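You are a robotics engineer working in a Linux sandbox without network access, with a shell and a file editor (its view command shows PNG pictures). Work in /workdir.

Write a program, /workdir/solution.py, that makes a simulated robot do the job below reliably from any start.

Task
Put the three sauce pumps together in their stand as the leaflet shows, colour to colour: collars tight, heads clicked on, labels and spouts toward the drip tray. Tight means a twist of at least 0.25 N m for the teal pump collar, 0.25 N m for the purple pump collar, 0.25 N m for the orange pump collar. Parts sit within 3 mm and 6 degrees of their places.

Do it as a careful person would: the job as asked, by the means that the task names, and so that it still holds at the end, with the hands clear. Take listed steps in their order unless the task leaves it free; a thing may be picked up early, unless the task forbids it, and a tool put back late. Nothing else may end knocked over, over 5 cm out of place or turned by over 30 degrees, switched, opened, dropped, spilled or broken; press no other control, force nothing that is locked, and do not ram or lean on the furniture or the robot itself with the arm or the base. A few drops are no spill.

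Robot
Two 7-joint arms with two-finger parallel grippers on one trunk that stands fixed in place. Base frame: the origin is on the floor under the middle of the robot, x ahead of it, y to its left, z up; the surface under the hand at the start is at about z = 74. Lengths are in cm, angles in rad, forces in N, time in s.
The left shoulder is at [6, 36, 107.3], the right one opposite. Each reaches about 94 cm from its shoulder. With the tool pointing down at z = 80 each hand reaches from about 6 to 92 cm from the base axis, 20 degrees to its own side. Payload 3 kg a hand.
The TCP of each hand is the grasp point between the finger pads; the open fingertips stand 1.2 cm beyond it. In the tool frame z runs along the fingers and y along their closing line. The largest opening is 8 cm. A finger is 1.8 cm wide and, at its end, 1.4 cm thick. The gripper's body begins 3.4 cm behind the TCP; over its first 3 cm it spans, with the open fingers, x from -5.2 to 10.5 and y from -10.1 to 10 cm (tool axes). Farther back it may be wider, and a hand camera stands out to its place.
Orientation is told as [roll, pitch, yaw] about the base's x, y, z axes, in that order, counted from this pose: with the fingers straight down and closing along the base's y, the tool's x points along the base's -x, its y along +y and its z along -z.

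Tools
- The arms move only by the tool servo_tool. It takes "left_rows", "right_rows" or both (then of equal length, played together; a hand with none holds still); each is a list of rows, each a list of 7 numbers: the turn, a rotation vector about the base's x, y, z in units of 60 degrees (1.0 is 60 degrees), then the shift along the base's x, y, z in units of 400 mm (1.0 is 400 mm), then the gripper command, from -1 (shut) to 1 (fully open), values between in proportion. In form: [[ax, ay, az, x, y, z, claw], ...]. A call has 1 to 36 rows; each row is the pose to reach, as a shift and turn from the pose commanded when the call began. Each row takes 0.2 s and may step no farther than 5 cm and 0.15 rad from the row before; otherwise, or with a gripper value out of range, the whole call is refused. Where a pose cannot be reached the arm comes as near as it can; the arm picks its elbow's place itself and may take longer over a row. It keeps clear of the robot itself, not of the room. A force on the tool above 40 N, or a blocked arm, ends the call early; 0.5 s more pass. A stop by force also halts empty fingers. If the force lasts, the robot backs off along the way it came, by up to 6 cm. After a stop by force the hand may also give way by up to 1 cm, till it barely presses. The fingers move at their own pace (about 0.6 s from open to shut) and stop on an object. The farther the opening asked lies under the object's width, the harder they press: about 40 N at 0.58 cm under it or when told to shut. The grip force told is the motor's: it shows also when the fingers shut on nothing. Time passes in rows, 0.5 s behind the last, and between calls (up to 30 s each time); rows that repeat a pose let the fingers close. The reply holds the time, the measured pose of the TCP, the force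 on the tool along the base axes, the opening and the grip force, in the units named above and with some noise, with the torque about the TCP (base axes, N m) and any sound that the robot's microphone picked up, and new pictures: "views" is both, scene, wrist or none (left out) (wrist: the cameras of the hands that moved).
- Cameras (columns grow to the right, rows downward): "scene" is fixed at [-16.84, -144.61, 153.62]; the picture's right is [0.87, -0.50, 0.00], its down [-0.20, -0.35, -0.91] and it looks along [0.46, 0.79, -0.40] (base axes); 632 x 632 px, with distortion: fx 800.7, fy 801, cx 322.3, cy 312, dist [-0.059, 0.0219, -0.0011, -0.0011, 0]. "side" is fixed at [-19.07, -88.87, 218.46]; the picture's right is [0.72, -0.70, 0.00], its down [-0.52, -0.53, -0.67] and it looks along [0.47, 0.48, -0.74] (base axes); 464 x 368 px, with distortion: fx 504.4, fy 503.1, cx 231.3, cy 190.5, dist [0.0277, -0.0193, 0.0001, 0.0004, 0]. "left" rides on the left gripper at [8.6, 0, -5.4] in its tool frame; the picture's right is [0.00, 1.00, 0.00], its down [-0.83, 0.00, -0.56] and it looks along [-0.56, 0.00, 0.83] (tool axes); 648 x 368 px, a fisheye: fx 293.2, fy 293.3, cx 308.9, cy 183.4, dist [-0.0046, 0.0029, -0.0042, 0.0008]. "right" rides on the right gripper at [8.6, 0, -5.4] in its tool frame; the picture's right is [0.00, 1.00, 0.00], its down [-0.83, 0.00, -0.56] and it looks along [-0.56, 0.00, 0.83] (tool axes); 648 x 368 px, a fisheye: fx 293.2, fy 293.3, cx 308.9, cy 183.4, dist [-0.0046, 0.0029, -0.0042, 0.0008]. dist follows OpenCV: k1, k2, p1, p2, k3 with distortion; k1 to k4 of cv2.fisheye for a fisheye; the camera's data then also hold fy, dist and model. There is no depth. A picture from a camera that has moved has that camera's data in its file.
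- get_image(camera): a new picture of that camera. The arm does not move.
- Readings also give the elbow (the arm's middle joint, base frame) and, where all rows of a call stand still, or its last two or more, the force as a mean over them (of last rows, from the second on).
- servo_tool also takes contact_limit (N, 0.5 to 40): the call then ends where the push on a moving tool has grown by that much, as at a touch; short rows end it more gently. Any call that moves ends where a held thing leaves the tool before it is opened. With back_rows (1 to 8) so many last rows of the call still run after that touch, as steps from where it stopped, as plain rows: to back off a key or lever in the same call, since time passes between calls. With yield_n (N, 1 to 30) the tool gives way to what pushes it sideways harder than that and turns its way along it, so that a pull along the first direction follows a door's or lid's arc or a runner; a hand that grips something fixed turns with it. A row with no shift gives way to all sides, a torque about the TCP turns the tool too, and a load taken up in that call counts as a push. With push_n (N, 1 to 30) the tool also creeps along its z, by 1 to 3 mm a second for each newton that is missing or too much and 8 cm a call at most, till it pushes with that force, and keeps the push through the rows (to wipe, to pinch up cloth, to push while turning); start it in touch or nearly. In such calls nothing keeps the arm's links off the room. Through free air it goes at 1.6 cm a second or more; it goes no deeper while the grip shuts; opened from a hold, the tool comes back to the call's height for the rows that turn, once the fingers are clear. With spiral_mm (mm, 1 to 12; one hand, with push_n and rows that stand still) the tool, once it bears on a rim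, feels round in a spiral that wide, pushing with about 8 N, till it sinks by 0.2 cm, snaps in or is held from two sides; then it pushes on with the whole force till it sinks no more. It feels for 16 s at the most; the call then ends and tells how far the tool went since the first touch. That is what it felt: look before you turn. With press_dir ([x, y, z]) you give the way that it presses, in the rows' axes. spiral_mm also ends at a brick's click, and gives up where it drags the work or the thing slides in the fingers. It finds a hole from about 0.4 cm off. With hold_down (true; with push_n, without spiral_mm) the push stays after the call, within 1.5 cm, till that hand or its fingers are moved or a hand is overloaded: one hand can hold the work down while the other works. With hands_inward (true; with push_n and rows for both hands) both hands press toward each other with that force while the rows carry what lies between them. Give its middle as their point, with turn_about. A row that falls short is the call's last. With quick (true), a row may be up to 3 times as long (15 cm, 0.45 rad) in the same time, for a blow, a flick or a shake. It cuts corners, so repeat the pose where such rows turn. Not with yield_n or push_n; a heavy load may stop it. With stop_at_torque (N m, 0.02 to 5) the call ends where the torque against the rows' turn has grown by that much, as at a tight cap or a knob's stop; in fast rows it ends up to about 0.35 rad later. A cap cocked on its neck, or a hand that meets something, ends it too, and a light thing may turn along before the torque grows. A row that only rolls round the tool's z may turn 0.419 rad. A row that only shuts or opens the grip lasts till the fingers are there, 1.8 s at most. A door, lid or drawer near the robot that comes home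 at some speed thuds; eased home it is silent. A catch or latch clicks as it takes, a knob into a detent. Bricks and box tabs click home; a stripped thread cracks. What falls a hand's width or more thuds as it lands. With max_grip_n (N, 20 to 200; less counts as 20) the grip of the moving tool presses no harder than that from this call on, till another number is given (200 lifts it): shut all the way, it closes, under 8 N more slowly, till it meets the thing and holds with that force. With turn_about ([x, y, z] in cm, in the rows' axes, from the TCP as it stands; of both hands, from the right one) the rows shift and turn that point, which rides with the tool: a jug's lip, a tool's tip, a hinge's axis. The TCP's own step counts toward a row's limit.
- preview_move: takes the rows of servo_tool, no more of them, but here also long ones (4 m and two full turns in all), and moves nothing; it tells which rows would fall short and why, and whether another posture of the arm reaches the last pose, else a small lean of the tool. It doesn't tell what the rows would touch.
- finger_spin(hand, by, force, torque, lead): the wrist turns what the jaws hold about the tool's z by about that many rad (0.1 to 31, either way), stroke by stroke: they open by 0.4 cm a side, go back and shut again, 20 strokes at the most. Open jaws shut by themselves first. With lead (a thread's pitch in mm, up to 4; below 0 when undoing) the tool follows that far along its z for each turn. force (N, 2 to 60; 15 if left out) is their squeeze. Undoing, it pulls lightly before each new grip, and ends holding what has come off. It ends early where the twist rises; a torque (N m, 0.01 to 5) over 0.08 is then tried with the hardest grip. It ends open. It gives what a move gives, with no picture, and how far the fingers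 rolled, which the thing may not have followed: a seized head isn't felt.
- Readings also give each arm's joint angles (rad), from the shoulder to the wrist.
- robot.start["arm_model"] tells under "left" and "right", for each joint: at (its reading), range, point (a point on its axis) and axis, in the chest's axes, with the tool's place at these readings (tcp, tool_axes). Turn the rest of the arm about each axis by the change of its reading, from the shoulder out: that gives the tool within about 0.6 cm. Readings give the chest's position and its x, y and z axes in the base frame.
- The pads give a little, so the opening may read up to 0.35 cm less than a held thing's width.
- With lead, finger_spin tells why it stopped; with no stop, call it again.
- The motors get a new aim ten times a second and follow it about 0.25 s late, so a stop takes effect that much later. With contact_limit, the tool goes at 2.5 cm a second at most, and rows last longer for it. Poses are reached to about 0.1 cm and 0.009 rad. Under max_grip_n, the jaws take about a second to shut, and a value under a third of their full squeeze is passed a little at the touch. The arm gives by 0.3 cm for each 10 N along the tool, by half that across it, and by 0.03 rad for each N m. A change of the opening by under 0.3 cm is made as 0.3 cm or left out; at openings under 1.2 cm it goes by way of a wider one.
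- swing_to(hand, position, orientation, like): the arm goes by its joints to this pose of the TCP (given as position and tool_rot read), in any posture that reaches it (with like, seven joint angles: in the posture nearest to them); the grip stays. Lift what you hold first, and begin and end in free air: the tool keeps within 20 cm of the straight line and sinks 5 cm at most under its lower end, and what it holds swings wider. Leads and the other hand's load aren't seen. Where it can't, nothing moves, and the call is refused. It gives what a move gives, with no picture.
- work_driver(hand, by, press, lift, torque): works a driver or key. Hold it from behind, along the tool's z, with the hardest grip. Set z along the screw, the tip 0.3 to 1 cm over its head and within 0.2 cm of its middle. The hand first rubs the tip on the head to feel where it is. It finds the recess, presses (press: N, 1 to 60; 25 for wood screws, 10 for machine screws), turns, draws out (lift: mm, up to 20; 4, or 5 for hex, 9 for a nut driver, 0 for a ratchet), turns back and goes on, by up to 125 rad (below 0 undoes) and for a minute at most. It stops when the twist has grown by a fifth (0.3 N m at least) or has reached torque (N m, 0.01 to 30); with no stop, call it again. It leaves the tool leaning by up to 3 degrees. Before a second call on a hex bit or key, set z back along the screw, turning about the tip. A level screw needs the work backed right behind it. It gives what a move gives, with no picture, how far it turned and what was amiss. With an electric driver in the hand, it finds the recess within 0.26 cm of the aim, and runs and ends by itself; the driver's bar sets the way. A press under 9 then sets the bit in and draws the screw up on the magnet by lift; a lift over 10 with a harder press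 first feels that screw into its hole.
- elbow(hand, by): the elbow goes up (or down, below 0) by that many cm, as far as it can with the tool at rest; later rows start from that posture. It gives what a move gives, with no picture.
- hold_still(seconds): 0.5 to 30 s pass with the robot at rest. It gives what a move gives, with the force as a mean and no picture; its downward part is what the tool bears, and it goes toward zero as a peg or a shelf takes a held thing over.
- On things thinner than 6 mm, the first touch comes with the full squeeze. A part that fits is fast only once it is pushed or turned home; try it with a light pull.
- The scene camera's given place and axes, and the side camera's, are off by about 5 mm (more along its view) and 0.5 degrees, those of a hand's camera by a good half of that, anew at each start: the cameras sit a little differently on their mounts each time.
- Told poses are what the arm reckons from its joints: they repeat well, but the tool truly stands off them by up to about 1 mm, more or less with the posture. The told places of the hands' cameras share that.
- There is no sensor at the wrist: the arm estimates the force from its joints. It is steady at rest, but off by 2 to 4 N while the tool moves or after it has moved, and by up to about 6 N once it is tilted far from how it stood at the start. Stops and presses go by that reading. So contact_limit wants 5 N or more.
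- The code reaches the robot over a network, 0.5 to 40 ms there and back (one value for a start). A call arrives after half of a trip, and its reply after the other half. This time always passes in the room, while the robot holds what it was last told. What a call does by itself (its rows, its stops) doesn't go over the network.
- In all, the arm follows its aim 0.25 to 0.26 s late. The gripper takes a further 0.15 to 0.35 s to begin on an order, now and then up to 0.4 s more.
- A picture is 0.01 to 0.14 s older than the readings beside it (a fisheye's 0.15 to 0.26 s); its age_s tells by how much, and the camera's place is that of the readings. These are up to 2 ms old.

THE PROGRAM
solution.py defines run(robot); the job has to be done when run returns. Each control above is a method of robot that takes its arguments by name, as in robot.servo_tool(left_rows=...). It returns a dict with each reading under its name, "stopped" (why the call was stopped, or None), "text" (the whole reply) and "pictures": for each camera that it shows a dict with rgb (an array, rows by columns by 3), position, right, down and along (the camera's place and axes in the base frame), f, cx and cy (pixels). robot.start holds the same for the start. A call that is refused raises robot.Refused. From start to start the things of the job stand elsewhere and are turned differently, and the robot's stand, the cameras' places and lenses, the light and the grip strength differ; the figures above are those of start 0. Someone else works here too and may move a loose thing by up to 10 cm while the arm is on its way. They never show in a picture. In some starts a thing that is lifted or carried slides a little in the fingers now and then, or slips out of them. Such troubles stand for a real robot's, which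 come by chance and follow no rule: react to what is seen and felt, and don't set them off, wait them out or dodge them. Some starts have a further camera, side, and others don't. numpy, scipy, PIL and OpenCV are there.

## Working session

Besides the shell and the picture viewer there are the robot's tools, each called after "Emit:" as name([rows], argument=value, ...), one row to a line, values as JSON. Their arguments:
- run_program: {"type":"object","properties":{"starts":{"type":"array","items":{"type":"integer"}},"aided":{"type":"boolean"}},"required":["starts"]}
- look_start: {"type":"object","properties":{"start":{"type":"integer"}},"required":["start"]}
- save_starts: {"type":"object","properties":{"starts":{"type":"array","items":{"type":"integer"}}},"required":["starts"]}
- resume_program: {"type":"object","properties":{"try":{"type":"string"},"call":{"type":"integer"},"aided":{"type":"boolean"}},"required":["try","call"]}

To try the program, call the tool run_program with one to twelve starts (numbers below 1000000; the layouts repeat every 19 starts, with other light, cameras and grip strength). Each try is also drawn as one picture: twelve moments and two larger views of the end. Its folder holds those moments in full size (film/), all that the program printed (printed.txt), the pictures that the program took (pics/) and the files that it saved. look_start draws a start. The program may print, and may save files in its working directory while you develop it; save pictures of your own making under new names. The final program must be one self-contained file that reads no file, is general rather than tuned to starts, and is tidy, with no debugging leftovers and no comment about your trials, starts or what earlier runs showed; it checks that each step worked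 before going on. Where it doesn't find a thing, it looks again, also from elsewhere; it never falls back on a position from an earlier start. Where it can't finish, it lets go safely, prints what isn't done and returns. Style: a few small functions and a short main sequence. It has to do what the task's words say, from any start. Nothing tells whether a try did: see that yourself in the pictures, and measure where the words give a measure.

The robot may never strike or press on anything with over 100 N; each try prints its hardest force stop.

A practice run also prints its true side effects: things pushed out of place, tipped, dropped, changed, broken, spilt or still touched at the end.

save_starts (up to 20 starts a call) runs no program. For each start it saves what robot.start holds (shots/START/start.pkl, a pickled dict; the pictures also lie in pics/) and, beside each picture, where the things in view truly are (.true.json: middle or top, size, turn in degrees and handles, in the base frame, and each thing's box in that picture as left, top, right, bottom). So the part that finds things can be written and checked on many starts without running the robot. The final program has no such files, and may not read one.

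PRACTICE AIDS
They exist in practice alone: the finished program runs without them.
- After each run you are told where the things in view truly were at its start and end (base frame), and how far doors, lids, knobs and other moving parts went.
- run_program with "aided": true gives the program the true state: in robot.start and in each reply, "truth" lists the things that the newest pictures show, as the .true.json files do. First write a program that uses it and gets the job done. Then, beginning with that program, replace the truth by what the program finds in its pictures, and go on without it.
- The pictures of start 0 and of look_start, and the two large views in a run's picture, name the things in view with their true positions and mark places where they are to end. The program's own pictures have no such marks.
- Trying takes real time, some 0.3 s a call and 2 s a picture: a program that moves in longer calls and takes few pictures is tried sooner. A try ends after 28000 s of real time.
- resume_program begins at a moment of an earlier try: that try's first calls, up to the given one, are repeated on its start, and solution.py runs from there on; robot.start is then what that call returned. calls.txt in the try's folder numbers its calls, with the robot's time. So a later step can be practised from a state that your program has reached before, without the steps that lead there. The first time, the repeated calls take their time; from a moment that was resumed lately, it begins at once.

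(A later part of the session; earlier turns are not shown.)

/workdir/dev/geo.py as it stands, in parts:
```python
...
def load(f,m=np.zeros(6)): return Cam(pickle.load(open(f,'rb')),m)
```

```bash
cd /workdir; sed -n 198,212p runs/023_start131/calls.txt | cut -c1-300; cat runs/023_start131/printed.txt | head -30; ls runs/023_start131/film; grep -h "fingers rolled" runs/02[0-3]*/log.txt | cut -c1-200 | awk '{print}' | head -130 | sed -E 's/.*\[(right|left) p=/\1 /' | cut -c1-140 | grep -v "w=[56]\." 
```

```text
198 487.6 s servo_tool
199 489.3 s servo_tool
200 494.0 s servo_tool
201 494.0 s get_image
202 495.2 s servo_tool
203 500.1 s servo_tool
204 580.3 s finger_spin
205 581.6 s servo_tool
206 583.4 s servo_tool
207 583.4 s get_image
208 588.6 s servo_tool
209 593.7 s servo_tool
210 593.8 s get_image
211 597.3 s servo_tool
212 597.3 s get_image
the tray is not where it was
the purple collar does not go in
something is in the way under the purple collar
the purple collar does not go in
the purple collar does not go in
the purple collar does not go in
the purple collar does not go in
left arm: stopped in row 12 (left hand): the force on the tool passed its limit at 40 N (the readings are from after the stop); the commanded pose is now the measured one
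something is in the way under the purple collar
the teal collar does not go in
something is in the way under the teal collar
the teal collar is not to be seen
the teal collar is not to be seen
the teal collar is not to be seen
the teal collar is not to be seen
the teal collar is not to be seen
no hand can get at the tray
no hand can get at the tray
no hand can get at the tray
no hand can get at the tray
no hand can get at the tray
no hand can get at the tray
Not done: tray, purple collar, teal collar, purple head, teal head
00_0s.png
01_68s.png
02_115s.png
03_195s.png
04_301s.png
05_612s.png
06_863s.png
07_1197s.png
08_1484s.png
09_1826s.png
10_2137s.png
11_2537s.png
right [70.91  5.85 87.81] w=7.98 F=[-1.2 -0.4  0.3]] ['fingers rolled: 16.982', 'strokes: 8', 'stopped: the twist at the wrist rose to the t
```

View /workdir/runs/023_start131/film.png

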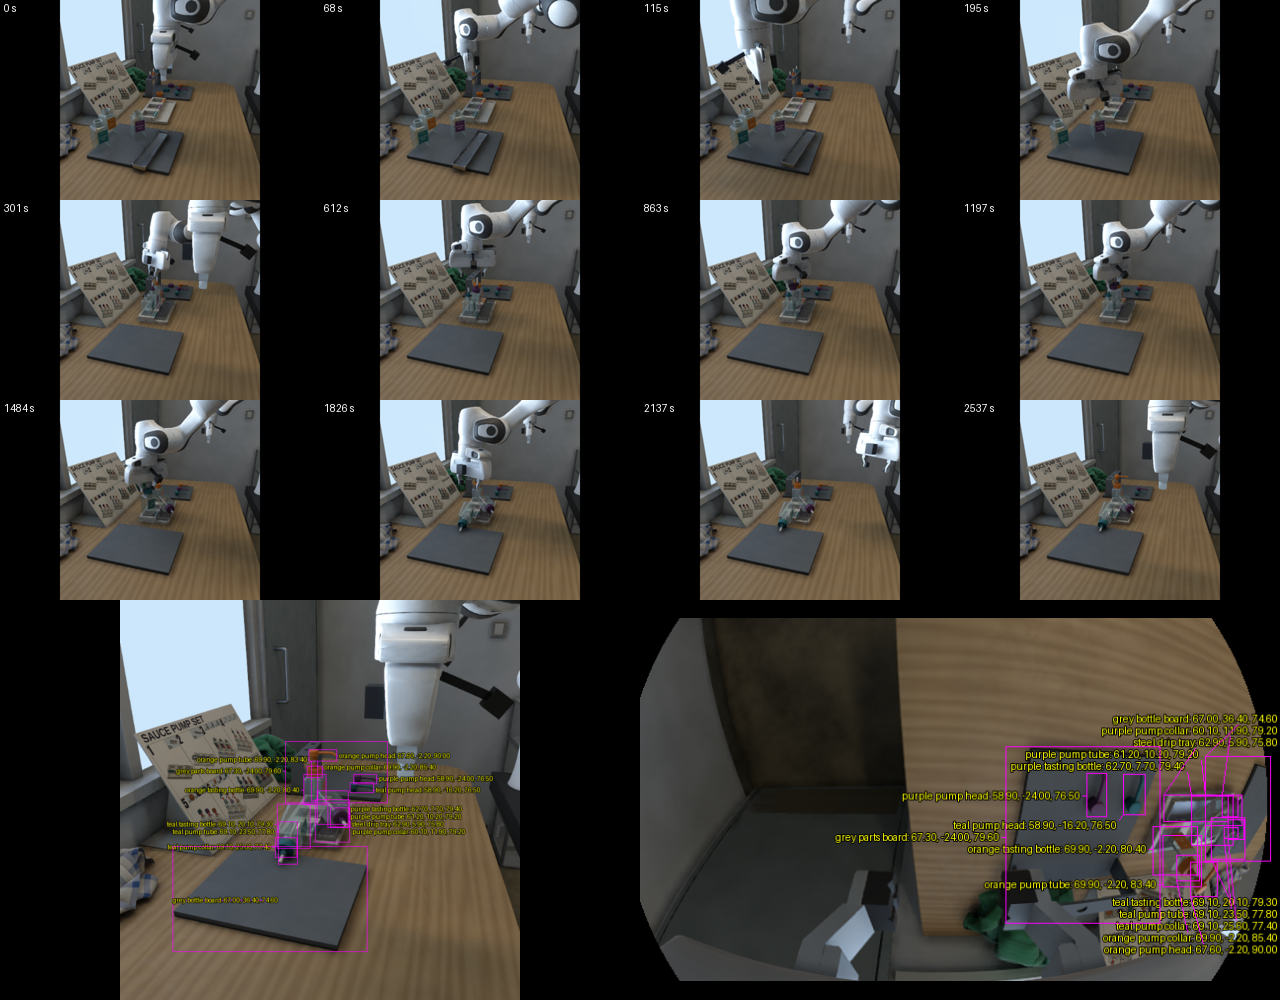

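```bash
cd /workdir; cat dev/off.py | head -70; python - <<'E'
import pickle,cv2,numpy as np
ims=[]
for n in (62,63,66,67,68,69):
    p=pickle.load(open(f'runs/023_start131/v/{n:03d}.pkl','rb'))
    im=cv2.imdecode(p['png'],1)[:,:,::-1].copy()
    ims.append(im)
    print(n,p['p'],p['width'])
    for t in p['truth']:
        if 'purple' in t['name'] or 'stand' in t['name']: print('   ',t['name'],t['centre'],t['yaw'],t['tilt'])
cv2.imwrite('tmp/a.png',np.vstack([np.hstack(ims[i:i+2]) for i in (0,2,4)]))
E
```

```text
import pickle,sys,time,glob
for f in sorted(glob.glob('/workdir/src/[abc]_*.py')): exec(compile(open(f).read(),f,'exec'))
sys.path.insert(0,'/workdir'); from tools import tile
np.set_printoptions(precision=2,suppress=True,linewidth=220)
class FakeArm:
    def __init__(s): s.mount=np.eye(4)
def mkview(p,arm):
    arm.pose=shift(*p['p']); arm.pose[:3,:3]=p['R']; arm.width=p['width']
    v=View(p,arm); v.tag=p.get('tag'); return v
def survey(s):
    P=pickle.load(open(f'/workdir/data/survey{s}.pkl','rb'))
    arms={'left':FakeArm(),'right':FakeArm()}
    T={}
    for p in P:
        for t in p['truth']: T[t['name']]=t
    return [mkview(p,arms[p['hand']]) for p in P],arms,T
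NAMES={'bottle':'{} tasting bottle','collar':'{} pump collar','head':'{} pump head','tube':'{} pump tube','tray':'steel drip tray','stand':'pump stand'}
MID={'bottle':[0,0,5.4],'collar':[0,0,1],'head':[-2.35,0,1.3],'tube':[0,0,-2.4],'tray':[0,0,.8],'stand':[0,0,1.5]}
def true_pose(T,kind,colour=None):
    t=T[NAMES[kind].format(colour)]
    return shift(*t['centre'])@turn('z',t['yaw']+90)@shift(*-np.array(MID[kind])), t['tilt']
def draw(v,items,base=None,scale=2):
    im=v.rgb if base is None else cv2.cvtColor((v.channel(base)*255).astype(np.uint8),cv2.COLOR_GRAY2RGB)
    im=cv2.resize(im,None,fx=scale,fy=scale,interpolation=cv2.INTER_CUBIC)
    for looks,pose in items:
        P,N,d,w=edges(looks,pose,v,3)
        for uv,dd,ww in zip(v.project(P),d,w):
            cv2.circle(im,tuple(((uv+.5)*scale-.5).round().astype(int)),1,(0,255,0) if abs(dd)<1.5 and ww>.25 else (255,0,0),-1)
    return im
def loadv(folder,ns,arms=None,use_mount=False):
    """views saved by the dev hooks"""
    arms=arms or {'left':FakeArm(),'right':FakeArm()}; V=[]
    for n in ns:
        p=pickle.load(open(f'{folder}/v/{n:03d}.pkl','rb')); p['rgb']=cv2.imdecode(p['png'],1)
        v=mkview(p,arms[p['hand']]); v.n=n; v.p=p; v.T={t['name']:t for t in (p['truth'] or [])}; V.append(v)
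        if use_mount: v.arm.mount=p['mount']
    return V,arms
62 [70.02 -2.41 93.77] 3.86
    purple tasting bottle [70.1, 6.0, 80.4] -90.0 0
    purple pump tube [70.1, 6.0, 83.4] 91.0 0
    purple pump collar [67.8, -31.7, 76.2] 8.0 0
    purple pump head [58.9, -24.0, 76.5] -90.0 0
    pump stand [67.0, 6.0, 75.5] -90.0 0
63 [70.03 -2.3  93.92] 5.17
    purple tasting bottle [70.1, 6.0, 80.4] -90.0 0
    purple pump tube [70.1, 6.0, 83.4] 91.0 0
    purple pump collar [67.8, -31.7, 76.2] 8.0 0
    purple pump head [58.9, -24.0, 76.5] -90.0 0
    pump stand [67.0, 6.0, 75.5] -90.0 0
66 [70.01  6.06 93.81] 3.84
    purple tasting bottle [70.1, 6.0, 80.4] -90.0 0
    purple pump tube [70.1, 6.0, 83.4] 91.0 0
    purple pump collar [70.1, 6.1, 92.4] 22.0 0
    purple pump head [58.9, -24.0, 76.5] -90.0 0
    pump stand [67.0, 6.0, 75.5] -90.0 0
67 [70.87  5.72 94.  ] 5.17
    purple tasting bottle [69.1, 5.9, 80.8] -88.0 8
    purple pump tube [68.6, 5.8, 83.8] 98.0 8
    purple pump collar [68.4, 5.7, 85.7] -172.0 8
    purple pump head [58.9, -24.0, 76.5] -90.0 0
    pump stand [66.5, 6.1, 75.5] -89.0 0
68 [68.85  2.94 98.83] 7.98
    purple tasting bottle [69.1, 5.9, 80.8] -88.0 8
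    purple pump tube [68.6, 5.8, 83.8] 98.0 8
    purple pump collar [68.4, 5.7, 85.7] -172.0 8
    purple pump head [58.9, -24.0, 76.5] -90.0 0
    pump stand [66.5, 6.1, 75.5] -89.0 0
69 [66.65  6.08 98.82] 7.98
    purple tasting bottle [69.1, 5.9, 80.8] -88.0 8
    purple pump tube [68.6, 5.8, 83.8] 98.0 8
    purple pump collar [68.4, 5.7, 85.7] -172.0 8
    purple pump head [58.9, -24.0, 76.5] -90.0 0
    pump stand [66.5, 6.1, 75.5] -89.0 0
```

View /workdir/tmp/a.png

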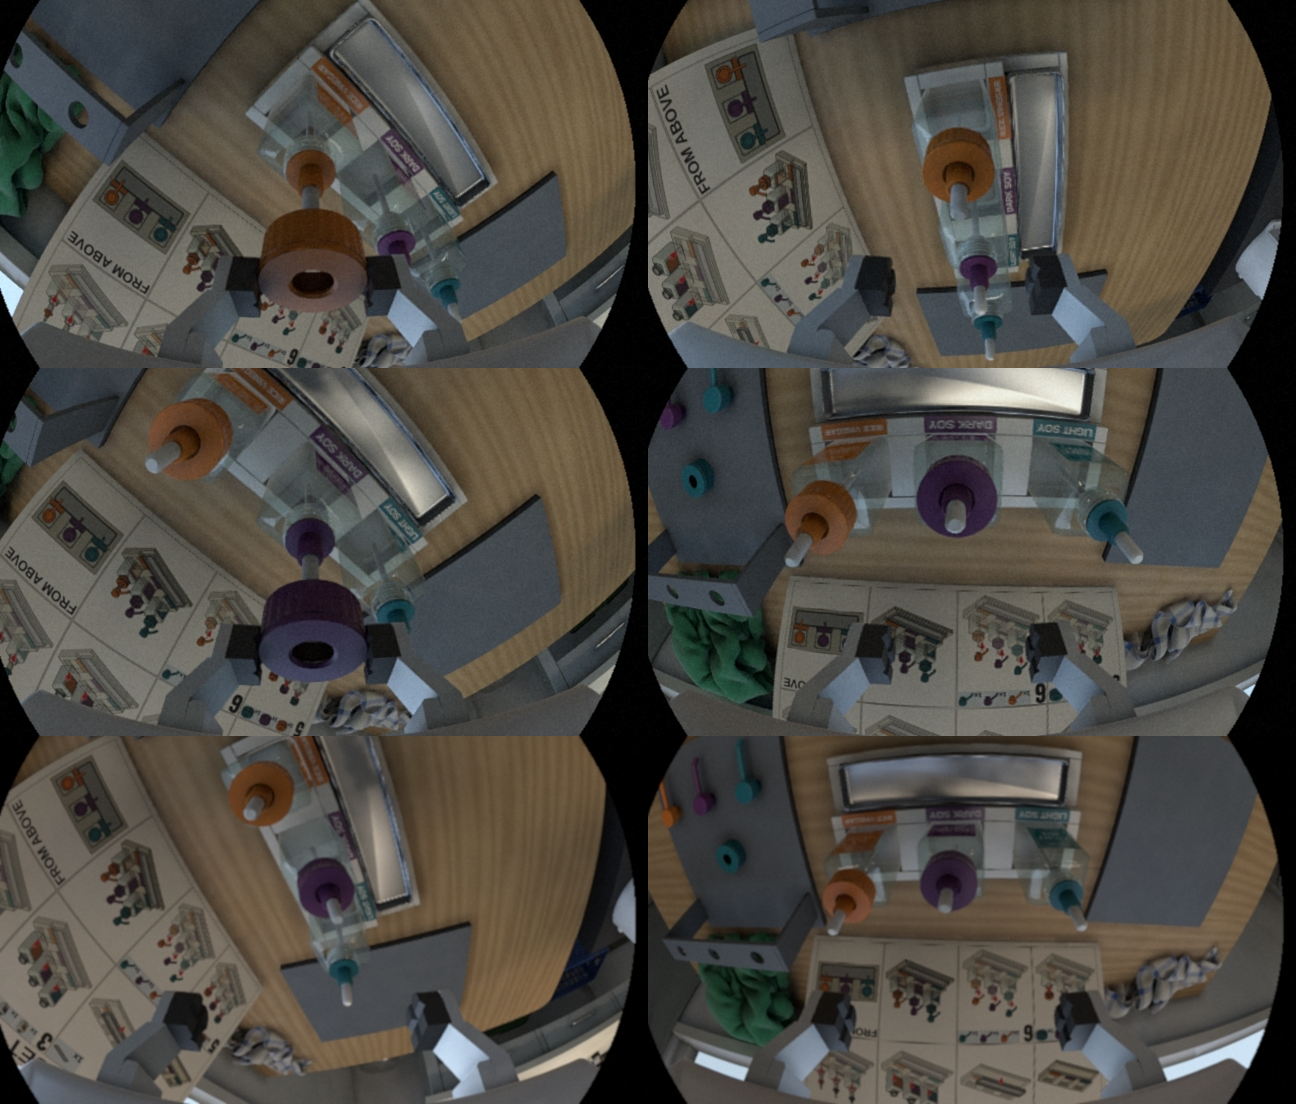

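```bash
cd /workdir; grep -H "fingers rolled" runs/02[0-3]*/log.txt | sed -E "s/runs\///; s/\/log.txt: *[0-9.]+ c/ c/; s/ v[0-9]+ +//; s/F=\[[^]]*\]//; s/the twist at the wrist rose to the//; s/fingers rolled//; s/stopped//" | cut -c1-140 | head -90
```

```text
020_start77 c806[left p=[70.03  5.86 87.29] w=5.98 ] [': 19.024', 'strokes: 7']
020_start77 c807[left p=[69.96  5.92 87.37] w=5.96 ] [': 4.573', 'strokes: 5', ':  torque asked for']
020_start77 c836[left p=[69.93 14.37 87.23] w=5.99 ] [': 17.139', 'strokes: 8', ':  torque asked for']
020_start78 c210[right p=[69.95 -2.5  86.79] w=6.02 ] [': 15.9', 'strokes: 8', ':  torque asked for']
020_start78 c225[right p=[70.02  5.95 86.76] w=5.99 ] [': 16.354', 'strokes: 8', ':  torque asked for']
020_start78 c253[left p=[70.08 14.56 86.69] w=5.96 ] [': 16.074', 'strokes: 8', ':  torque asked for']
020_start80 c201[right p=[70.2  -7.49 86.89] w=5.97 ] [': 17.331', 'strokes: 8', ':  torque asked for']
020_start80 c229[left p=[70.01  1.04 87.09] w=5.97 ] [': 18.431', 'strokes: 8', ':  torque asked for']
020_start80 c262[left p=[70.01  9.49 86.92] w=6.01 ] [': 18.448', 'strokes: 8', ':  torque asked for']
020_start82 c238[right p=[ 70.07 -12.38  86.67] w=5.96 ] [': 15.813', 'strokes: 9', ':  torque asked for']
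020_start82 c253[right p=[70.09 -3.83 86.57] w=5.98 ] [': 16.249', 'strokes: 8', ':  torque asked for']
020_start82 c270[right p=[70.26  4.6  87.05] w=5.9 ] [': 15.952', 'strokes: 8', ':  torque asked for']
020_start83 c223[right p=[ 69.99 -12.54  87.14] w=5.93 ] [': 17.628', 'strokes: 8', ':  torque asked for']
020_start83 c238[right p=[70.03 -4.02 87.03] w=5.95 ] [': 15.987', 'strokes: 8', ':  torque asked for']
020_start83 c253[right p=[70.28  4.66 86.87] w=5.86 ] [': 16.057', 'strokes: 9', ':  torque asked for']
020_start84 c237[right p=[70.25 -2.5  87.07] w=6.0 ] [': 17.61', 'strokes: 8', ':  torque asked for']
020_start84 c252[right p=[70.14  6.   86.79] w=6.05 ] [': 16.266', 'strokes: 8', ':  torque asked for']
020_start84 c283[left p=[70.03 14.51 87.18] w=5.86 ] [': 16.249', 'strokes: 8', ':  torque asked for']
021_start100 c393[right p=[ 70.04 -12.42  86.71] w=6.05 ] [': 16.249', 'strokes: 8', ':  torque asked for']
021_start100 c431[right p=[70.05 -3.88 86.77] w=5.93 ] [': 16.074', 'strokes: 8', ':  torque asked for']
021_start110 c436[left p=[70.1   5.96 87.07] w=5.92 ] [': 17.331', 'strokes: 8', ':  torque asked for']
021_start110 c453[left p=[69.98 14.43 86.81] w=5.92 ] [': 17.052', 'strokes: 8', ':  torque asked for']
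021_start113 c333[right p=[70.11 -2.54 86.69] w=5.94 ] [': 15.917', 'strokes: 8', ':  torque asked for']
021_start113 c415[right p=[70.13  6.   86.84] w=6.05 ] [': 16.336', 'strokes: 8', ':  torque asked for']
021_start95 c297[right p=[ 70.1  -17.38  86.87] w=5.89 ] [': 18.151', 'strokes: 7']
021_start95 c298[right p=[ 70.12 -17.39  86.84] w=5.9 ] [': 3.665', 'strokes: 4', ':  torque asked for']
021_start95 c313[right p=[70.06 -9.   86.7 ] w=6.01 ] [': 17.698', 'strokes: 8', ':  torque asked for']
022_start104 c342[left p=[70.1   6.04 86.87] w=5.98 ] [': 16.057', 'strokes: 9', ':  torque asked for']
022_start104 c371[left p=[70.08 14.49 86.87] w=5.98 ] [': 16.685', 'strokes: 8', ':  torque asked for']
022_start105 c394[left p=[74.98  0.98 87.02] w=5.97 ] [': 15.411', 'strokes: 8', ':  torque asked for']
022_start105 c503[left p=[75.08  9.55 87.06] w=5.93 ] [': 15.952', 'strokes: 9', ':  torque asked for']
022_start106 c336[right p=[ 75.06 -12.51  86.95] w=5.97 ] [': 16.72', 'strokes: 8', ':  torque asked for']
022_start106 c414[right p=[74.99 -3.91 87.09] w=5.94 ] [': 17.977', 'strokes: 7']
022_start106 c415[right p=[75.06 -3.94 86.93] w=6.02 ] [': 12.566', 'strokes: 5']
022_start106 c416[right p=[74.99 -3.94 86.91] w=5.99 ] [': 10.472', 'strokes: 6']
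022_start106 c428[right p=[75.07 -3.97 86.71] w=5.95 ] [': 4.712', 'strokes: 4', ':  torque asked for']
022_start106 c457[left p=[74.98  4.49 87.09] w=6.0 ] [': 17.034', 'strokes: 8', ':  torque asked for']
022_start107 c424[right p=[70.    1.07 86.76] w=5.94 ] [': 17.977', 'strokes: 7']
022_start107 c425[right p=[70.07  1.14 86.65] w=6.05 ] [': 2.042', 'strokes: 3', ':  torque asked for']
022_start107 c453[left p=[70.01  9.5  87.13] w=6.01 ] [': 17.663', 'strokes: 8', ':  torque asked for']
023_start115 c185[right p=[70.02 -2.52 86.92] w=5.88 ] [': 16.232', 'strokes: 8', ':  torque asked for']
023_start115 c253[left p=[70.12  6.01 86.94] w=6.02 ] [': 16.668', 'strokes: 8', ':  torque asked for']
023_start115 c290[left p=[70.03 14.45 87.06] w=6.0 ] [': 15.691', 'strokes: 7', ':  torque asked for']
023_start117 c305[right p=[ 74.87 -12.64  87.4 ] w=5.9 ] [': 16.284', 'strokes: 8', ':  torque asked for']
023_start117 c337[right p=[74.8  -4.2  87.41] w=5.85 ] [': 14.835', 'strokes: 6']
023_start117 c349[right p=[74.98 -4.14 86.85] w=5.95 ] [': 2.443', 'strokes: 4', ':  torque asked for']
023_start117 c377[left p=[75.04  4.49 87.02] w=5.9 ] [': 17.034', 'strokes: 8', ':  torque asked for']
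023_start123 c161[right p=[70.12 -2.61 86.77] w=6.02 ] [': 15.917', 'strokes: 8', ':  torque asked for']
023_start123 c189[left p=[70.04  5.96 86.84] w=6.05 ] [': 16.249', 'strokes: 8', ':  torque asked for']
023_start123 c218[left p=[69.93 14.48 86.96] w=5.89 ] [': 15.411', 'strokes: 7', ':  torque asked for']
023_start124 c268[right p=[75.02 -7.57 87.04] w=5.94 ] [': 15.795', 'strokes: 9', ':  torque asked for']
023_start124 c296[left p=[75.07  1.02 87.  ] w=6.0 ] [': 16.389', 'strokes: 8', ':  torque asked for']
023_start124 c326[left p=[75.09  9.59 87.03] w=5.92 ] [': 15.9', 'strokes: 8', ':  torque asked for']
023_start125 c209[right p=[ 74.97 -12.82  87.3 ] w=5.98 ] [': 18.151', 'strokes: 7']
023_start125 c221[right p=[ 74.98 -12.56  86.8 ] w=5.95 ] [': 2.618', 'strokes: 4', ':  torque asked for']
023_start125 c236[right p=[74.78 -4.25 87.03] w=5.98 ] [': 16.092', 'strokes: 8', ':  torque asked for']
023_start125 c267[left p=[74.92  4.45 86.74] w=5.98 ] [': 18.134', 'strokes: 9', ':  torque asked for']
023_start126 c186[right p=[70.07 -7.47 86.74] w=5.99 ] [': 15.9', 'strokes: 8', ':  torque asked for']
023_start126 c202[right p=[70.01  1.03 86.96] w=6.01 ] [': 16.249', 'strokes: 8', ':  torque asked for']
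023_start126 c230[left p=[70.17  9.53 86.69] w=5.98 ] [': 16.057', 'strokes: 8', ':  torque asked for']
023_start127 c198[right p=[69.92 -7.62 87.26] w=5.98 ] [': 18.151', 'strokes: 7']
023_start127 c210[right p=[69.91 -7.66 86.77] w=5.98 ] [': 3.979', 'strokes: 5', ':  torque asked for']
023_start127 c238[left p=[70.02  1.02 86.9 ] w=5.96 ] [': 16.965', 'strokes: 8', ':  torque asked for']
023_start127 c270[left p=[69.96  9.42 86.87] w=5.98 ] [': 16.057', 'strokes: 8', ':  torque asked for']
023_start128 c185[right p=[ 70.05 -17.5   86.86] w=5.92 ] [': 15.97', 'strokes: 8', ':  torque asked for']
023_start128 c200[right p=[70.1  -8.99 86.77] w=6.0 ] [': 16.528', 'strokes: 8', ':  torque asked for']
023_start128 c228[left p=[70.24 -0.44 87.09] w=6.0 ] [': 17.279', 'strokes: 8', ':  torque asked for']
023_start129 c192[right p=[70.07 -2.54 87.01] w=6.01 ] [': 17.296', 'strokes: 8', ':  torque asked for']
023_start129 c207[right p=[70.04  5.95 87.03] w=6.06 ] [': 16.232', 'strokes: 9', ':  torque asked for']
023_start129 c235[left p=[70.09 14.45 87.04] w=5.93 ] [': 15.708', 'strokes: 7', ':  torque asked for']
023_start130 c203[right p=[70.14 -2.52 87.35] w=6.0 ] [': 18.151', 'strokes: 7']
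023_start130 c216[right p=[70.1  -2.55 87.09] w=5.85 ] [': 4.049', 'strokes: 4', ':  torque asked for']
023_start130 c233[right p=[70.04  5.96 86.98] w=5.93 ] [': 18.326', 'strokes: 7']
023_start130 c246[left p=[70.24  6.02 86.69] w=5.93 ] [': 15.149', 'strokes: 8', ':  torque asked for']
023_start130 c277[left p=[70.1  14.6  86.87] w=6.04 ] [': 19.373', 'strokes: 7']
023_start130 c291[left p=[70.15 14.54 86.91] w=5.97 ] [': 3.7', 'strokes: 4', ':  torque asked for']
023_start131 c189[right p=[70.11 -2.36 86.82] w=5.96 ] [': 15.795', 'strokes: 9', ':  torque asked for']
023_start131 c204[right p=[70.91  5.85 87.81] w=7.98 ] [': 16.982', 'strokes: 8', ':  torque asked for']
023_start132 c158[right p=[69.77 -2.55 86.99] w=5.9 ] [': 16.336', 'strokes: 8', ':  torque asked for']
023_start132 c173[right p=[69.82  5.97 86.76] w=6.05 ] [': 16.563', 'strokes: 8', ':  torque asked for']
023_start132 c204[left p=[69.95 14.39 86.99] w=6.05 ] [': 16.668', 'strokes: 9', ':  torque asked for']
```

```bash
cd /workdir; cat > solution.py <<'E'
def run(robot):
    print(robot.start['text'])
    r = robot.finger_spin(hand='right', by=22, force=20, torque=.45, lead=3.0)
    print(r['text'])
E
```

```text
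(no output)
```

Emit:
resume_program(try="023_start131", call=203, aided=true)

```text
start 131: the program ran to its end; ended at 578 s after 1 calls; force stops 0; side effects: none; picture: runs/024_start131/film.png
truly, at the start (base frame, cm): teal tasting bottle middle [79.6, 42.0, 80.6], turned -123.0 degrees; teal pump tube middle [77.8, -31.8, 82.8], turned 90.0 degrees; purple tasting bottle middle [69.0, 31.5, 80.6], turned -142.0 degrees; purple pump tube middle [77.8, -16.2, 82.8], turned 90.0 degrees; orange tasting bottle middle [81.2, 32.8, 80.6], turned -114.0 degrees; orange pump tube middle [77.8, -24.0, 82.8], turned 90.0 degrees; steel drip tray middle [61.1, 39.1, 76.0], turned 82.0 degrees; teal pump collar middle [69.1, -22.6, 76.2], turned 44.0 degrees; teal pump head middle [58.9, -16.2, 76.5], turned -90.0 degrees; purple pump collar middle [67.8, -31.7, 76.2], turned 8.0 degrees; purple pump head middle [58.9, -24.0, 76.5], turned -90.0 degrees; orange pump collar middle [71.3, -13.5, 76.2], turned 87.0 degrees; orange pump head middle [58.9, -31.8, 76.5], turned -90.0 degrees; grey bottle board middle [67.0, 36.4, 74.6], turned -93.0 degrees; grey parts board middle [67.3, -24.0, 79.6], turned -90.0 degrees; pump stand middle [67.0, 6.0, 75.5], turned -90.0 degrees
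truly, at the end (base frame, cm): teal tasting bottle middle [70.2, 14.6, 80.4], turned -90.0 degrees; teal pump tube middle [70.1, 14.6, 83.4], turned 139.0 degrees; purple tasting bottle middle [70.1, 6.0, 80.4], turned -91.0 degrees; purple pump tube middle [70.0, 6.0, 83.4], turned 98.0 degrees; orange tasting bottle middle [70.1, -2.5, 80.4], turned -89.0 degrees; orange pump tube middle [70.1, -2.5, 83.4], turned 149.0 degrees; steel drip tray middle [63.3, 5.9, 75.8], turned 90.0 degrees; teal pump collar middle [69.1, -22.6, 76.2], turned 44.0 degrees; teal pump head middle [58.9, -16.2, 76.5], turned -90.0 degrees; purple pump collar middle [70.1, 6.0, 85.4], turned -174.0 degrees; purple pump head middle [58.9, -24.0, 76.5], turned -90.0 degrees; orange pump collar middle [70.1, -2.5, 85.4], turned -20.0 degrees; orange pump head middle [58.9, -31.8, 76.5], turned -90.0 degrees; pump stand middle [67.0, 6.0, 75.5], turned -90.0 degrees; pump leaflet middle [94.2, 6.1, 87.3], turned -92.0 degrees; grey parts board middle [67.3, -24.0, 79.6], turned -90.0 degrees
time: 500.1
left_position: [45.08, 47.99, 104.9]
left_tool_rot: [-0.002, 0.0, 0.0]
left_ft_force: [1.0, -2.6, 1.3]
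left_moment: [0.22, 0.06, -0.06]
left_gripper_width: 6.59
left_grip_force: 0.0
left_joint angles: [-0.033, -0.41, -0.255, 2.543, -0.119, 1.0, -0.204]
left_elbow: [0.6, 37.91, 139.51]
right_position: [70.0, 6.08, 87.46]
right_tool_rot: [-0.004, -0.007, 0.787]
right_ft_force: [0.1, 0.5, 2.3]
right_moment: [0.02, -0.07, 0.04]
right_gripper_width: 3.84
right_grip_force: 28.2
right_joint angles: [0.452, 0.932, 0.201, 1.162, -0.187, 1.056, -0.122]
right_elbow: [32.41, -21.3, 119.59]
right joints allow a turn about the tool's z of: [2.443, -3.665]
chest position: [-0.02, 0.0, 107.3]
chest axes: [[1.0, 0.0, 0.0], [0.0, 1.0, 0.0], [0.0, 0.0, 1.0]]
stopped in row 21 (right hand): the force on the tool changed by as much as was asked; the commanded pose now lies on the row's line, as far along as the tool got
time: 577.8
left_position: [45.08, 47.99, 104.9]
left_tool_rot: [-0.002, 0.0, 0.0]
left_ft_force: [-0.3, -2.6, 0.8]
left_mean force: [-0.3, -2.56, 0.82]
left_moment: [0.18, -0.04, 0.11]
left_gripper_width: 6.59
left_grip_force: 0.1
left_joint angles: [-0.033, -0.41, -0.255, 2.543, -0.117, 1.0, -0.204]
left_elbow: [0.6, 37.91, 139.51]
right_position: [70.06, 5.97, 86.79]
right_tool_rot: [0.005, 0.0, -0.803]
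right_ft_force: [0.6, 1.3, 0.6]
right_mean force: [0.69, 1.39, 0.7]
right_moment: [-0.02, -0.06, -0.04]
right_gripper_width: 5.88
right_grip_force: 0.1
right_joint angles: [0.637, 0.935, -0.089, 1.159, 0.084, 1.045, 1.346]
right_elbow: [30.79, -18.58, 119.41]
chest position: [-0.02, 0.0, 107.3]
chest axes: [[1.0, 0.0, 0.0], [0.0, 1.0, 0.0], [0.0, 0.0, 1.0]]
fingers rolled: 17.279
strokes: 8
stopped: the twist at the wrist rose to the torque asked for
```

```bash
cd /workdir; grep -vE "confirm|refit|   grip" runs/023_start115/log.txt | cut -c1-250 | sed -n '14,34p'; echo ...; grep -E "tray" runs/023_start115/log.txt | cut -c1-200 | tail -22
```

```text
  51.8 c31 v15 scan orange tube 0.75 [ 77.82 -24.1   82.8 ] yaw 77.6 tilt 0.0 ERR [ 0.02 -0.1   0.  ] yaw 0.0 truetilt 0
  51.8 c31 v15 scan purple tube 0.88 [ 77.84 -16.29  82.8 ] yaw 4.5 tilt 0.0 ERR [ 0.04 -0.09  0.  ] yaw 0.0 truetilt 0
  51.8 c31 v15 scan teal tube 0.9 [ 77.83 -31.89  82.8 ] yaw -4.9 tilt 0.0 ERR [ 0.03 -0.09  0.  ] yaw 0.0 truetilt 0
  83.5 c41 v19 calibrated left [66.96  5.85 75.49] yaw -0.2 tilt 0.0 ERR [-0.04 -0.15 -0.01] yaw -0.2 truetilt 0 [ 0.24  0.06 -0.13 -0.11  0.13  0.03] 0.9326036205088214
  85.1 c42 v19       [left p=[71.19  7.41 93.96] w=7.99 F=[ 3.1 -1.4 -1. ]] ['left hand out of reach, approached as far as the arm can: row 1']
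  85.1 c42 v19    elbow 0.344
 102.3 c52 v24 scan bottle 0.8 [76.98 35.65 80.6 ] yaw -88.4 tilt 0.0
 102.3 c52 v24 scan bottle 0.77 [67.58 43.49 80.6 ] yaw -23.5 tilt 0.0
 102.3 c52 v24 scan bottle 0.74 [79.64 43.62 80.42] yaw -27.1 tilt 1.4
 102.3 c52 v24 scan tray 0.85 [53.29 29.38 75.99] yaw 84.8 tilt 0.0 ERR [-0.11 -0.12 -0.01] yaw -0.2 truetilt 0
 102.3 c52 v24 label purple 0.92
 102.3 c52 v24 label orange 0.76
 102.3 c52 v24 label teal 0.75
 102.3 c52 v24 seat tray left 3.0 (array([-0.,  0.,  0.]), np.float64(-5.203072328047874)) (array([-0.,  0.,  0.]), np.float64(-90.19854439985676))
 118.1 c58 v26    feel -0.02 [ 2.2 -2.5  0. ] 
 124.5 c61 v27    in hand 0.65 0.65 0.15 [-0.   -0.04  0.04  0.39  0.15 -0.47] was [63.33  5.91 79.1 ] yaw 0.2 tilt 0.3 ERR [0.03 0.11 0.  ] yaw 0.2 truetilt 1 now [63.29  5.93 79.05] yaw 0.7 tilt 0.7 ERR [-0.01  0.13 -0.05] yaw 0.7 truetilt 1
 124.5 c61 v27    stand 0.78 [66.96  5.82 75.51] yaw -0.1 tilt 0.0 ERR [-0.04 -0.18  0.01] yaw -0.1 truetilt 0
 128.5 c63 v27    feel 0.21 [ 1.8 -0.5  0.1] stopped in row 11 (left hand): the force on the tool changed
 132.1 c66 v28    let go 0.64 [-0.05 -0.15  0.05 -1.23  0.27  0.79] [63.42  5.69 76.06] yaw 0.6 tilt 1.7 ERR [ 0.02 -0.01 -0.04] yaw 0.6 truetilt 1
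 132.1 c66 v28 DONE tray [63.42  5.69 76.06] yaw 0.6 tilt 1.7 ERR [ 0.02 -0.01 -0.04] yaw 0.6 truetilt 1
 132.1 c66 v28 stage orange collar right 3.3 (array([-0.54, -0.02,  0.  ]), np.float64(100.82181766130888)) [47.96  5.91 73.99]
...
 102.3 c52 v24 scan tray 0.85 [53.29 29.38 75.99] yaw 84.8 tilt 0.0 ERR [-0.11 -0.12 -0.01] yaw -0.2 truetilt 0
 102.3 c52 v24 seat tray left 3.0 (array([-0.,  0.,  0.]), np.float64(-5.203072328047874)) (array([-0.,  0.,  0.]), np.float64(-90.19854439985676))
 132.1 c66 v28 DONE tray [63.42  5.69 76.06] yaw 0.6 tilt 1.7 ERR [ 0.02 -0.01 -0.04] yaw 0.6 truetilt 1
 918.0 c355 v104 inspect tray 0.78 [63.39  5.45 76.  ] yaw -0.4 tilt 0.0 ERR [-0.01 -0.25 -0.1 ] yaw -0.4 truetilt 1
 918.0 c355 v104 TROUBLE no hand can get at the tray
 926.5 c361 v107 inspect tray 0.68 [63.45  5.41 76.  ] yaw -0.1 tilt 0.0 ERR [ 0.05 -0.29 -0.1 ] yaw -0.1 truetilt 1
 926.5 c361 v107 TROUBLE no hand can get at the tray
 934.2 c367 v110 inspect tray 0.69 [63.45  5.45 76.  ] yaw 0.1 tilt 0.0 ERR [ 0.05 -0.25 -0.1 ] yaw 0.1 truetilt 1
 934.2 c367 v110 TROUBLE no hand can get at the tray
 941.8 c373 v113 inspect tray 0.71 [63.44  5.45 76.  ] yaw -0.1 tilt 0.0 ERR [ 0.04 -0.25 -0.1 ] yaw -0.1 truetilt 1
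 941.8 c373 v113 TROUBLE no hand can get at the tray
 949.3 c379 v116 inspect tray 0.68 [63.43  5.4  76.  ] yaw -0.2 tilt 0.0 ERR [ 0.03 -0.3  -0.1 ] yaw -0.2 truetilt 1
 949.3 c379 v116 TROUBLE no hand can get at the tray
 956.9 c385 v119 inspect tray 0.68 [63.43  5.41 76.  ] yaw -0.0 tilt 0.0 ERR [ 0.03 -0.29 -0.1 ] yaw -0.0 truetilt 1
 956.9 c385 v119 TROUBLE no hand can get at the tray
 956.9 c385 v119 GIVEN UP tray [63.43  5.41 76.  ] yaw -0.0 tilt 0.0 ERR [ 0.03 -0.29 -0.1 ] yaw -0.0 truetilt 1
```

```bash
cd /workdir; grep -E "tray" runs/023_start132/log.txt | cut -c1-200 | head -12; grep -E "   stand|calibrated" runs/023_start132/log.txt | cut -c1-150; grep -E "TROUBLE|spin" runs/023_start115/log.txt | cut -c1-150|head -20;  grep -E "   stand|calibrated" runs/023_start115/log.txt | cut -c1-150
```

```text
  85.2 c42 v20 scan tray 0.73 [57.4  38.52 76.  ] yaw 176.0 tilt 0.0 ERR [-0.1   0.02  0.  ] yaw -0.0 truetilt 0
  85.2 c42 v20 seat tray left 3.3 (array([0., 0., 0.]), np.float64(-94.01292744553199)) (array([-0.,  0.,  0.]), np.float64(-90.13483656868395))
 134.2 c59 v24 DONE tray [63.14  6.23 75.73] yaw -179.5 tilt 0.2 ERR [ 0.04  0.03 -0.07] yaw 1.5 truetilt 0
 788.6 c279 v84 inspect tray 0.83 [63.01  6.19 76.  ] yaw 179.4 tilt 0.0 ERR [-0.09 -0.01  0.2 ] yaw 0.4 truetilt 0
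 788.6 c279 v84 TROUBLE no hand can get at the tray
 798.1 c285 v87 inspect tray 0.74 [63.    6.15 76.  ] yaw 179.5 tilt 0.0 ERR [-0.1  -0.05  0.2 ] yaw 0.5 truetilt 0
 798.1 c285 v87 TROUBLE no hand can get at the tray
 806.6 c291 v90 inspect tray 0.74 [63.01  6.14 76.  ] yaw 179.5 tilt 0.0 ERR [-0.09 -0.06  0.2 ] yaw 0.5 truetilt 0
 806.6 c291 v90 TROUBLE no hand can get at the tray
 815.0 c297 v93 inspect tray 0.72 [63.03  6.11 76.  ] yaw 179.6 tilt 0.0 ERR [-0.07 -0.09  0.2 ] yaw 0.6 truetilt 0
 815.0 c297 v93 DONE tray [63.03  6.11 76.  ] yaw 179.6 tilt 0.0 ERR [-0.07 -0.09  0.2 ] yaw 0.6 truetilt 0
  18.5 c11 v6 calibrated right [66.94  5.87 75.5 ] yaw -0.3 tilt 0.0 ERR [-0.06 -0.13 -0.  ] yaw -0.3 truetilt 0 [ 0.1   0.26  0.16  0.16  0.02 -0.03]
  66.1 c31 v15 calibrated left [66.94  5.98 75.5 ] yaw -0.1 tilt 0.0 ERR [-0.06 -0.02 -0.  ] yaw -0.1 truetilt 0 [ 0.22  0.05 -0.02  0.13  0.29  0.13]
 108.6 c52 v23    stand 0.78 [66.92  5.99 75.51] yaw -0.1 tilt 0.0 ERR [-0.08 -0.01  0.01] yaw -0.1 truetilt 0
 160.4 c68 v27    stand 0.8 [66.62  5.99 75.5 ] yaw -0.0 tilt 0.0 ERR [-0.18 -0.01 -0.  ] yaw -0.0 truetilt 0
 184.6 c82 v31    stand 0.57 [66.74  6.03 75.5 ] yaw -0.2 tilt 0.0 ERR [-0.06  0.03 -0.  ] yaw -0.2 truetilt 0
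 209.1 c96 v35    stand 0.71 [66.69  6.   75.49] yaw -0.1 tilt 0.0 ERR [-0.11 -0.   -0.01] yaw -0.1 truetilt 0
 239.6 c111 v39    stand 0.78 [66.77  5.91 75.5 ] yaw -0.3 tilt 0.0 ERR [-0.03 -0.09 -0.  ] yaw -0.3 truetilt 0
 268.3 c126 v43    stand 0.8 [66.69  5.94 75.5 ] yaw -0.3 tilt 0.0 ERR [-0.11 -0.06 -0.  ] yaw -0.3 truetilt 0
 299.8 c141 v47    stand 0.73 [66.73  5.9  75.5 ] yaw -0.2 tilt 0.0 ERR [-0.07 -0.1  -0.  ] yaw -0.2 truetilt 0
 331.5 c155 v51    stand 0.77 [66.73  5.95 75.5 ] yaw -0.3 tilt 0.0 ERR [-0.07 -0.05 -0.  ] yaw -0.3 truetilt 0
 430.6 c170 v55    stand 0.62 [66.71  5.93 75.5 ] yaw -0.3 tilt 0.0 ERR [-0.09 -0.07 -0.  ] yaw -0.3 truetilt 0
 531.5 c186 v59    stand 0.65 [66.69  5.94 75.5 ] yaw -0.2 tilt 0.0 ERR [-0.11 -0.06 -0.  ] yaw -0.2 truetilt 0
 684.8 c217 v66    stand 0.71 [66.77  5.93 75.5 ] yaw -0.3 tilt 0.0 ERR [-0.03 -0.07 -0.  ] yaw -0.3 truetilt 0
 723.0 c241 v73    stand 0.74 [66.7   5.99 75.5 ] yaw -0.3 tilt 0.0 ERR [-0.1  -0.01 -0.  ] yaw -0.3 truetilt 0
 768.4 c265 v80    stand 0.67 [66.69  6.01 75.5 ] yaw -0.1 tilt 0.0 ERR [-0.11  0.01 -0.  ] yaw -0.1 truetilt 0
 450.9 c185 v59    spin the twist at the wrist rose to the torque asked for [70.02 -2.52 86.92] 0.25
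 460.6 c192 v62 TROUBLE the purple collar is not where it was
 497.0 c211 v69 TROUBLE the fingers met something over the purple collar
 657.8 c253 v80    spin the twist at the wrist rose to the torque asked for [70.12  6.01 86.94] 0.17
 801.3 c290 v88    spin the twist at the wrist rose to the torque asked for [70.03 14.45 87.06] 0.32
 918.0 c355 v104 TROUBLE no hand can get at the tray
 926.5 c361 v107 TROUBLE no hand can get at the tray
 934.2 c367 v110 TROUBLE no hand can get at the tray
 941.8 c373 v113 TROUBLE no hand can get at the tray
 949.3 c379 v116 TROUBLE no hand can get at the tray
 956.9 c385 v119 TROUBLE no hand can get at the tray
  17.9 c11 v6 calibrated right [67.    5.9  75.49] yaw -0.0 tilt 0.0 ERR [ 0.   -0.1  -0.01] yaw -0.0 truetilt 0 [ 0.14  0.45 -0.6  -0.32 -0.03 -0.03]
  83.5 c41 v19 calibrated left [66.96  5.85 75.49] yaw -0.2 tilt 0.0 ERR [-0.04 -0.15 -0.01] yaw -0.2 truetilt 0 [ 0.24  0.06 -0.13 -0.11  0.13  0.03]
 124.5 c61 v27    stand 0.78 [66.96  5.82 75.51] yaw -0.1 tilt 0.0 ERR [-0.04 -0.18  0.01] yaw -0.1 truetilt 0
 194.5 c92 v35    stand 0.74 [67.02  5.85 75.48] yaw -0.2 tilt 0.0 ERR [ 0.02 -0.15 -0.02] yaw -0.2 truetilt 0
 223.4 c109 v39    stand 0.61 [66.94  5.91 75.49] yaw -0.2 tilt 0.0 ERR [-0.06 -0.09 -0.01] yaw -0.2 truetilt 0
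 247.4 c123 v43    stand 0.75 [66.96  5.86 75.49] yaw -0.2 tilt 0.0 ERR [-0.04 -0.14 -0.01] yaw -0.2 truetilt 0
 277.6 c138 v47    stand 0.88 [67.    5.92 75.49] yaw -0.0 tilt 0.0 ERR [ 0.   -0.08 -0.01] yaw -0.0 truetilt 0
 306.1 c153 v51    stand 0.81 [66.98  5.9  75.49] yaw -0.1 tilt 0.0 ERR [-0.02 -0.1  -0.01] yaw -0.1 truetilt 0
 336.8 c168 v55    stand 0.8 [66.95  5.88 75.49] yaw -0.0 tilt 0.0 ERR [-0.05 -0.12 -0.01] yaw -0.0 truetilt 0
 370.0 c182 v59    stand 0.79 [66.98  5.92 75.49] yaw -0.0 tilt 0.0 ERR [-0.02 -0.08 -0.01] yaw -0.0 truetilt 0
 548.2 c235 v77    stand 0.29 [67.    5.86 75.49] yaw -0.0 tilt 0.0 ERR [ 0.   -0.14 -0.01] yaw -0.0 truetilt 0
 684.5 c268 v84    stand 0.69 [66.98  5.92 75.49] yaw -0.0 tilt 0.0 ERR [-0.02 -0.08 -0.01] yaw -0.0 truetilt 0
 711.3 c275 v85    stand 0.69 [66.99  5.9  75.49] yaw -0.1 tilt 0.0 ERR [-0.01 -0.1  -0.01] yaw -0.1 truetilt 0
 827.2 c305 v92    stand 0.73 [67.    5.92 75.49] yaw -0.1 tilt 0.0 ERR [ 0.   -0.08 -0.01] yaw -0.1 truetilt 0
 860.0 c322 v96    stand 0.65 [66.95  5.91 75.49] yaw -0.2 tilt 0.0 ERR [-0.05 -0.09 -0.01] yaw -0.2 truetilt 0
 896.5 c340 v100    stand 0.68 [66.92  5.84 75.49] yaw -0.2 tilt 0.0 ERR [-0.08 -0.16 -0.01] yaw -0.2 truetilt 0
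```

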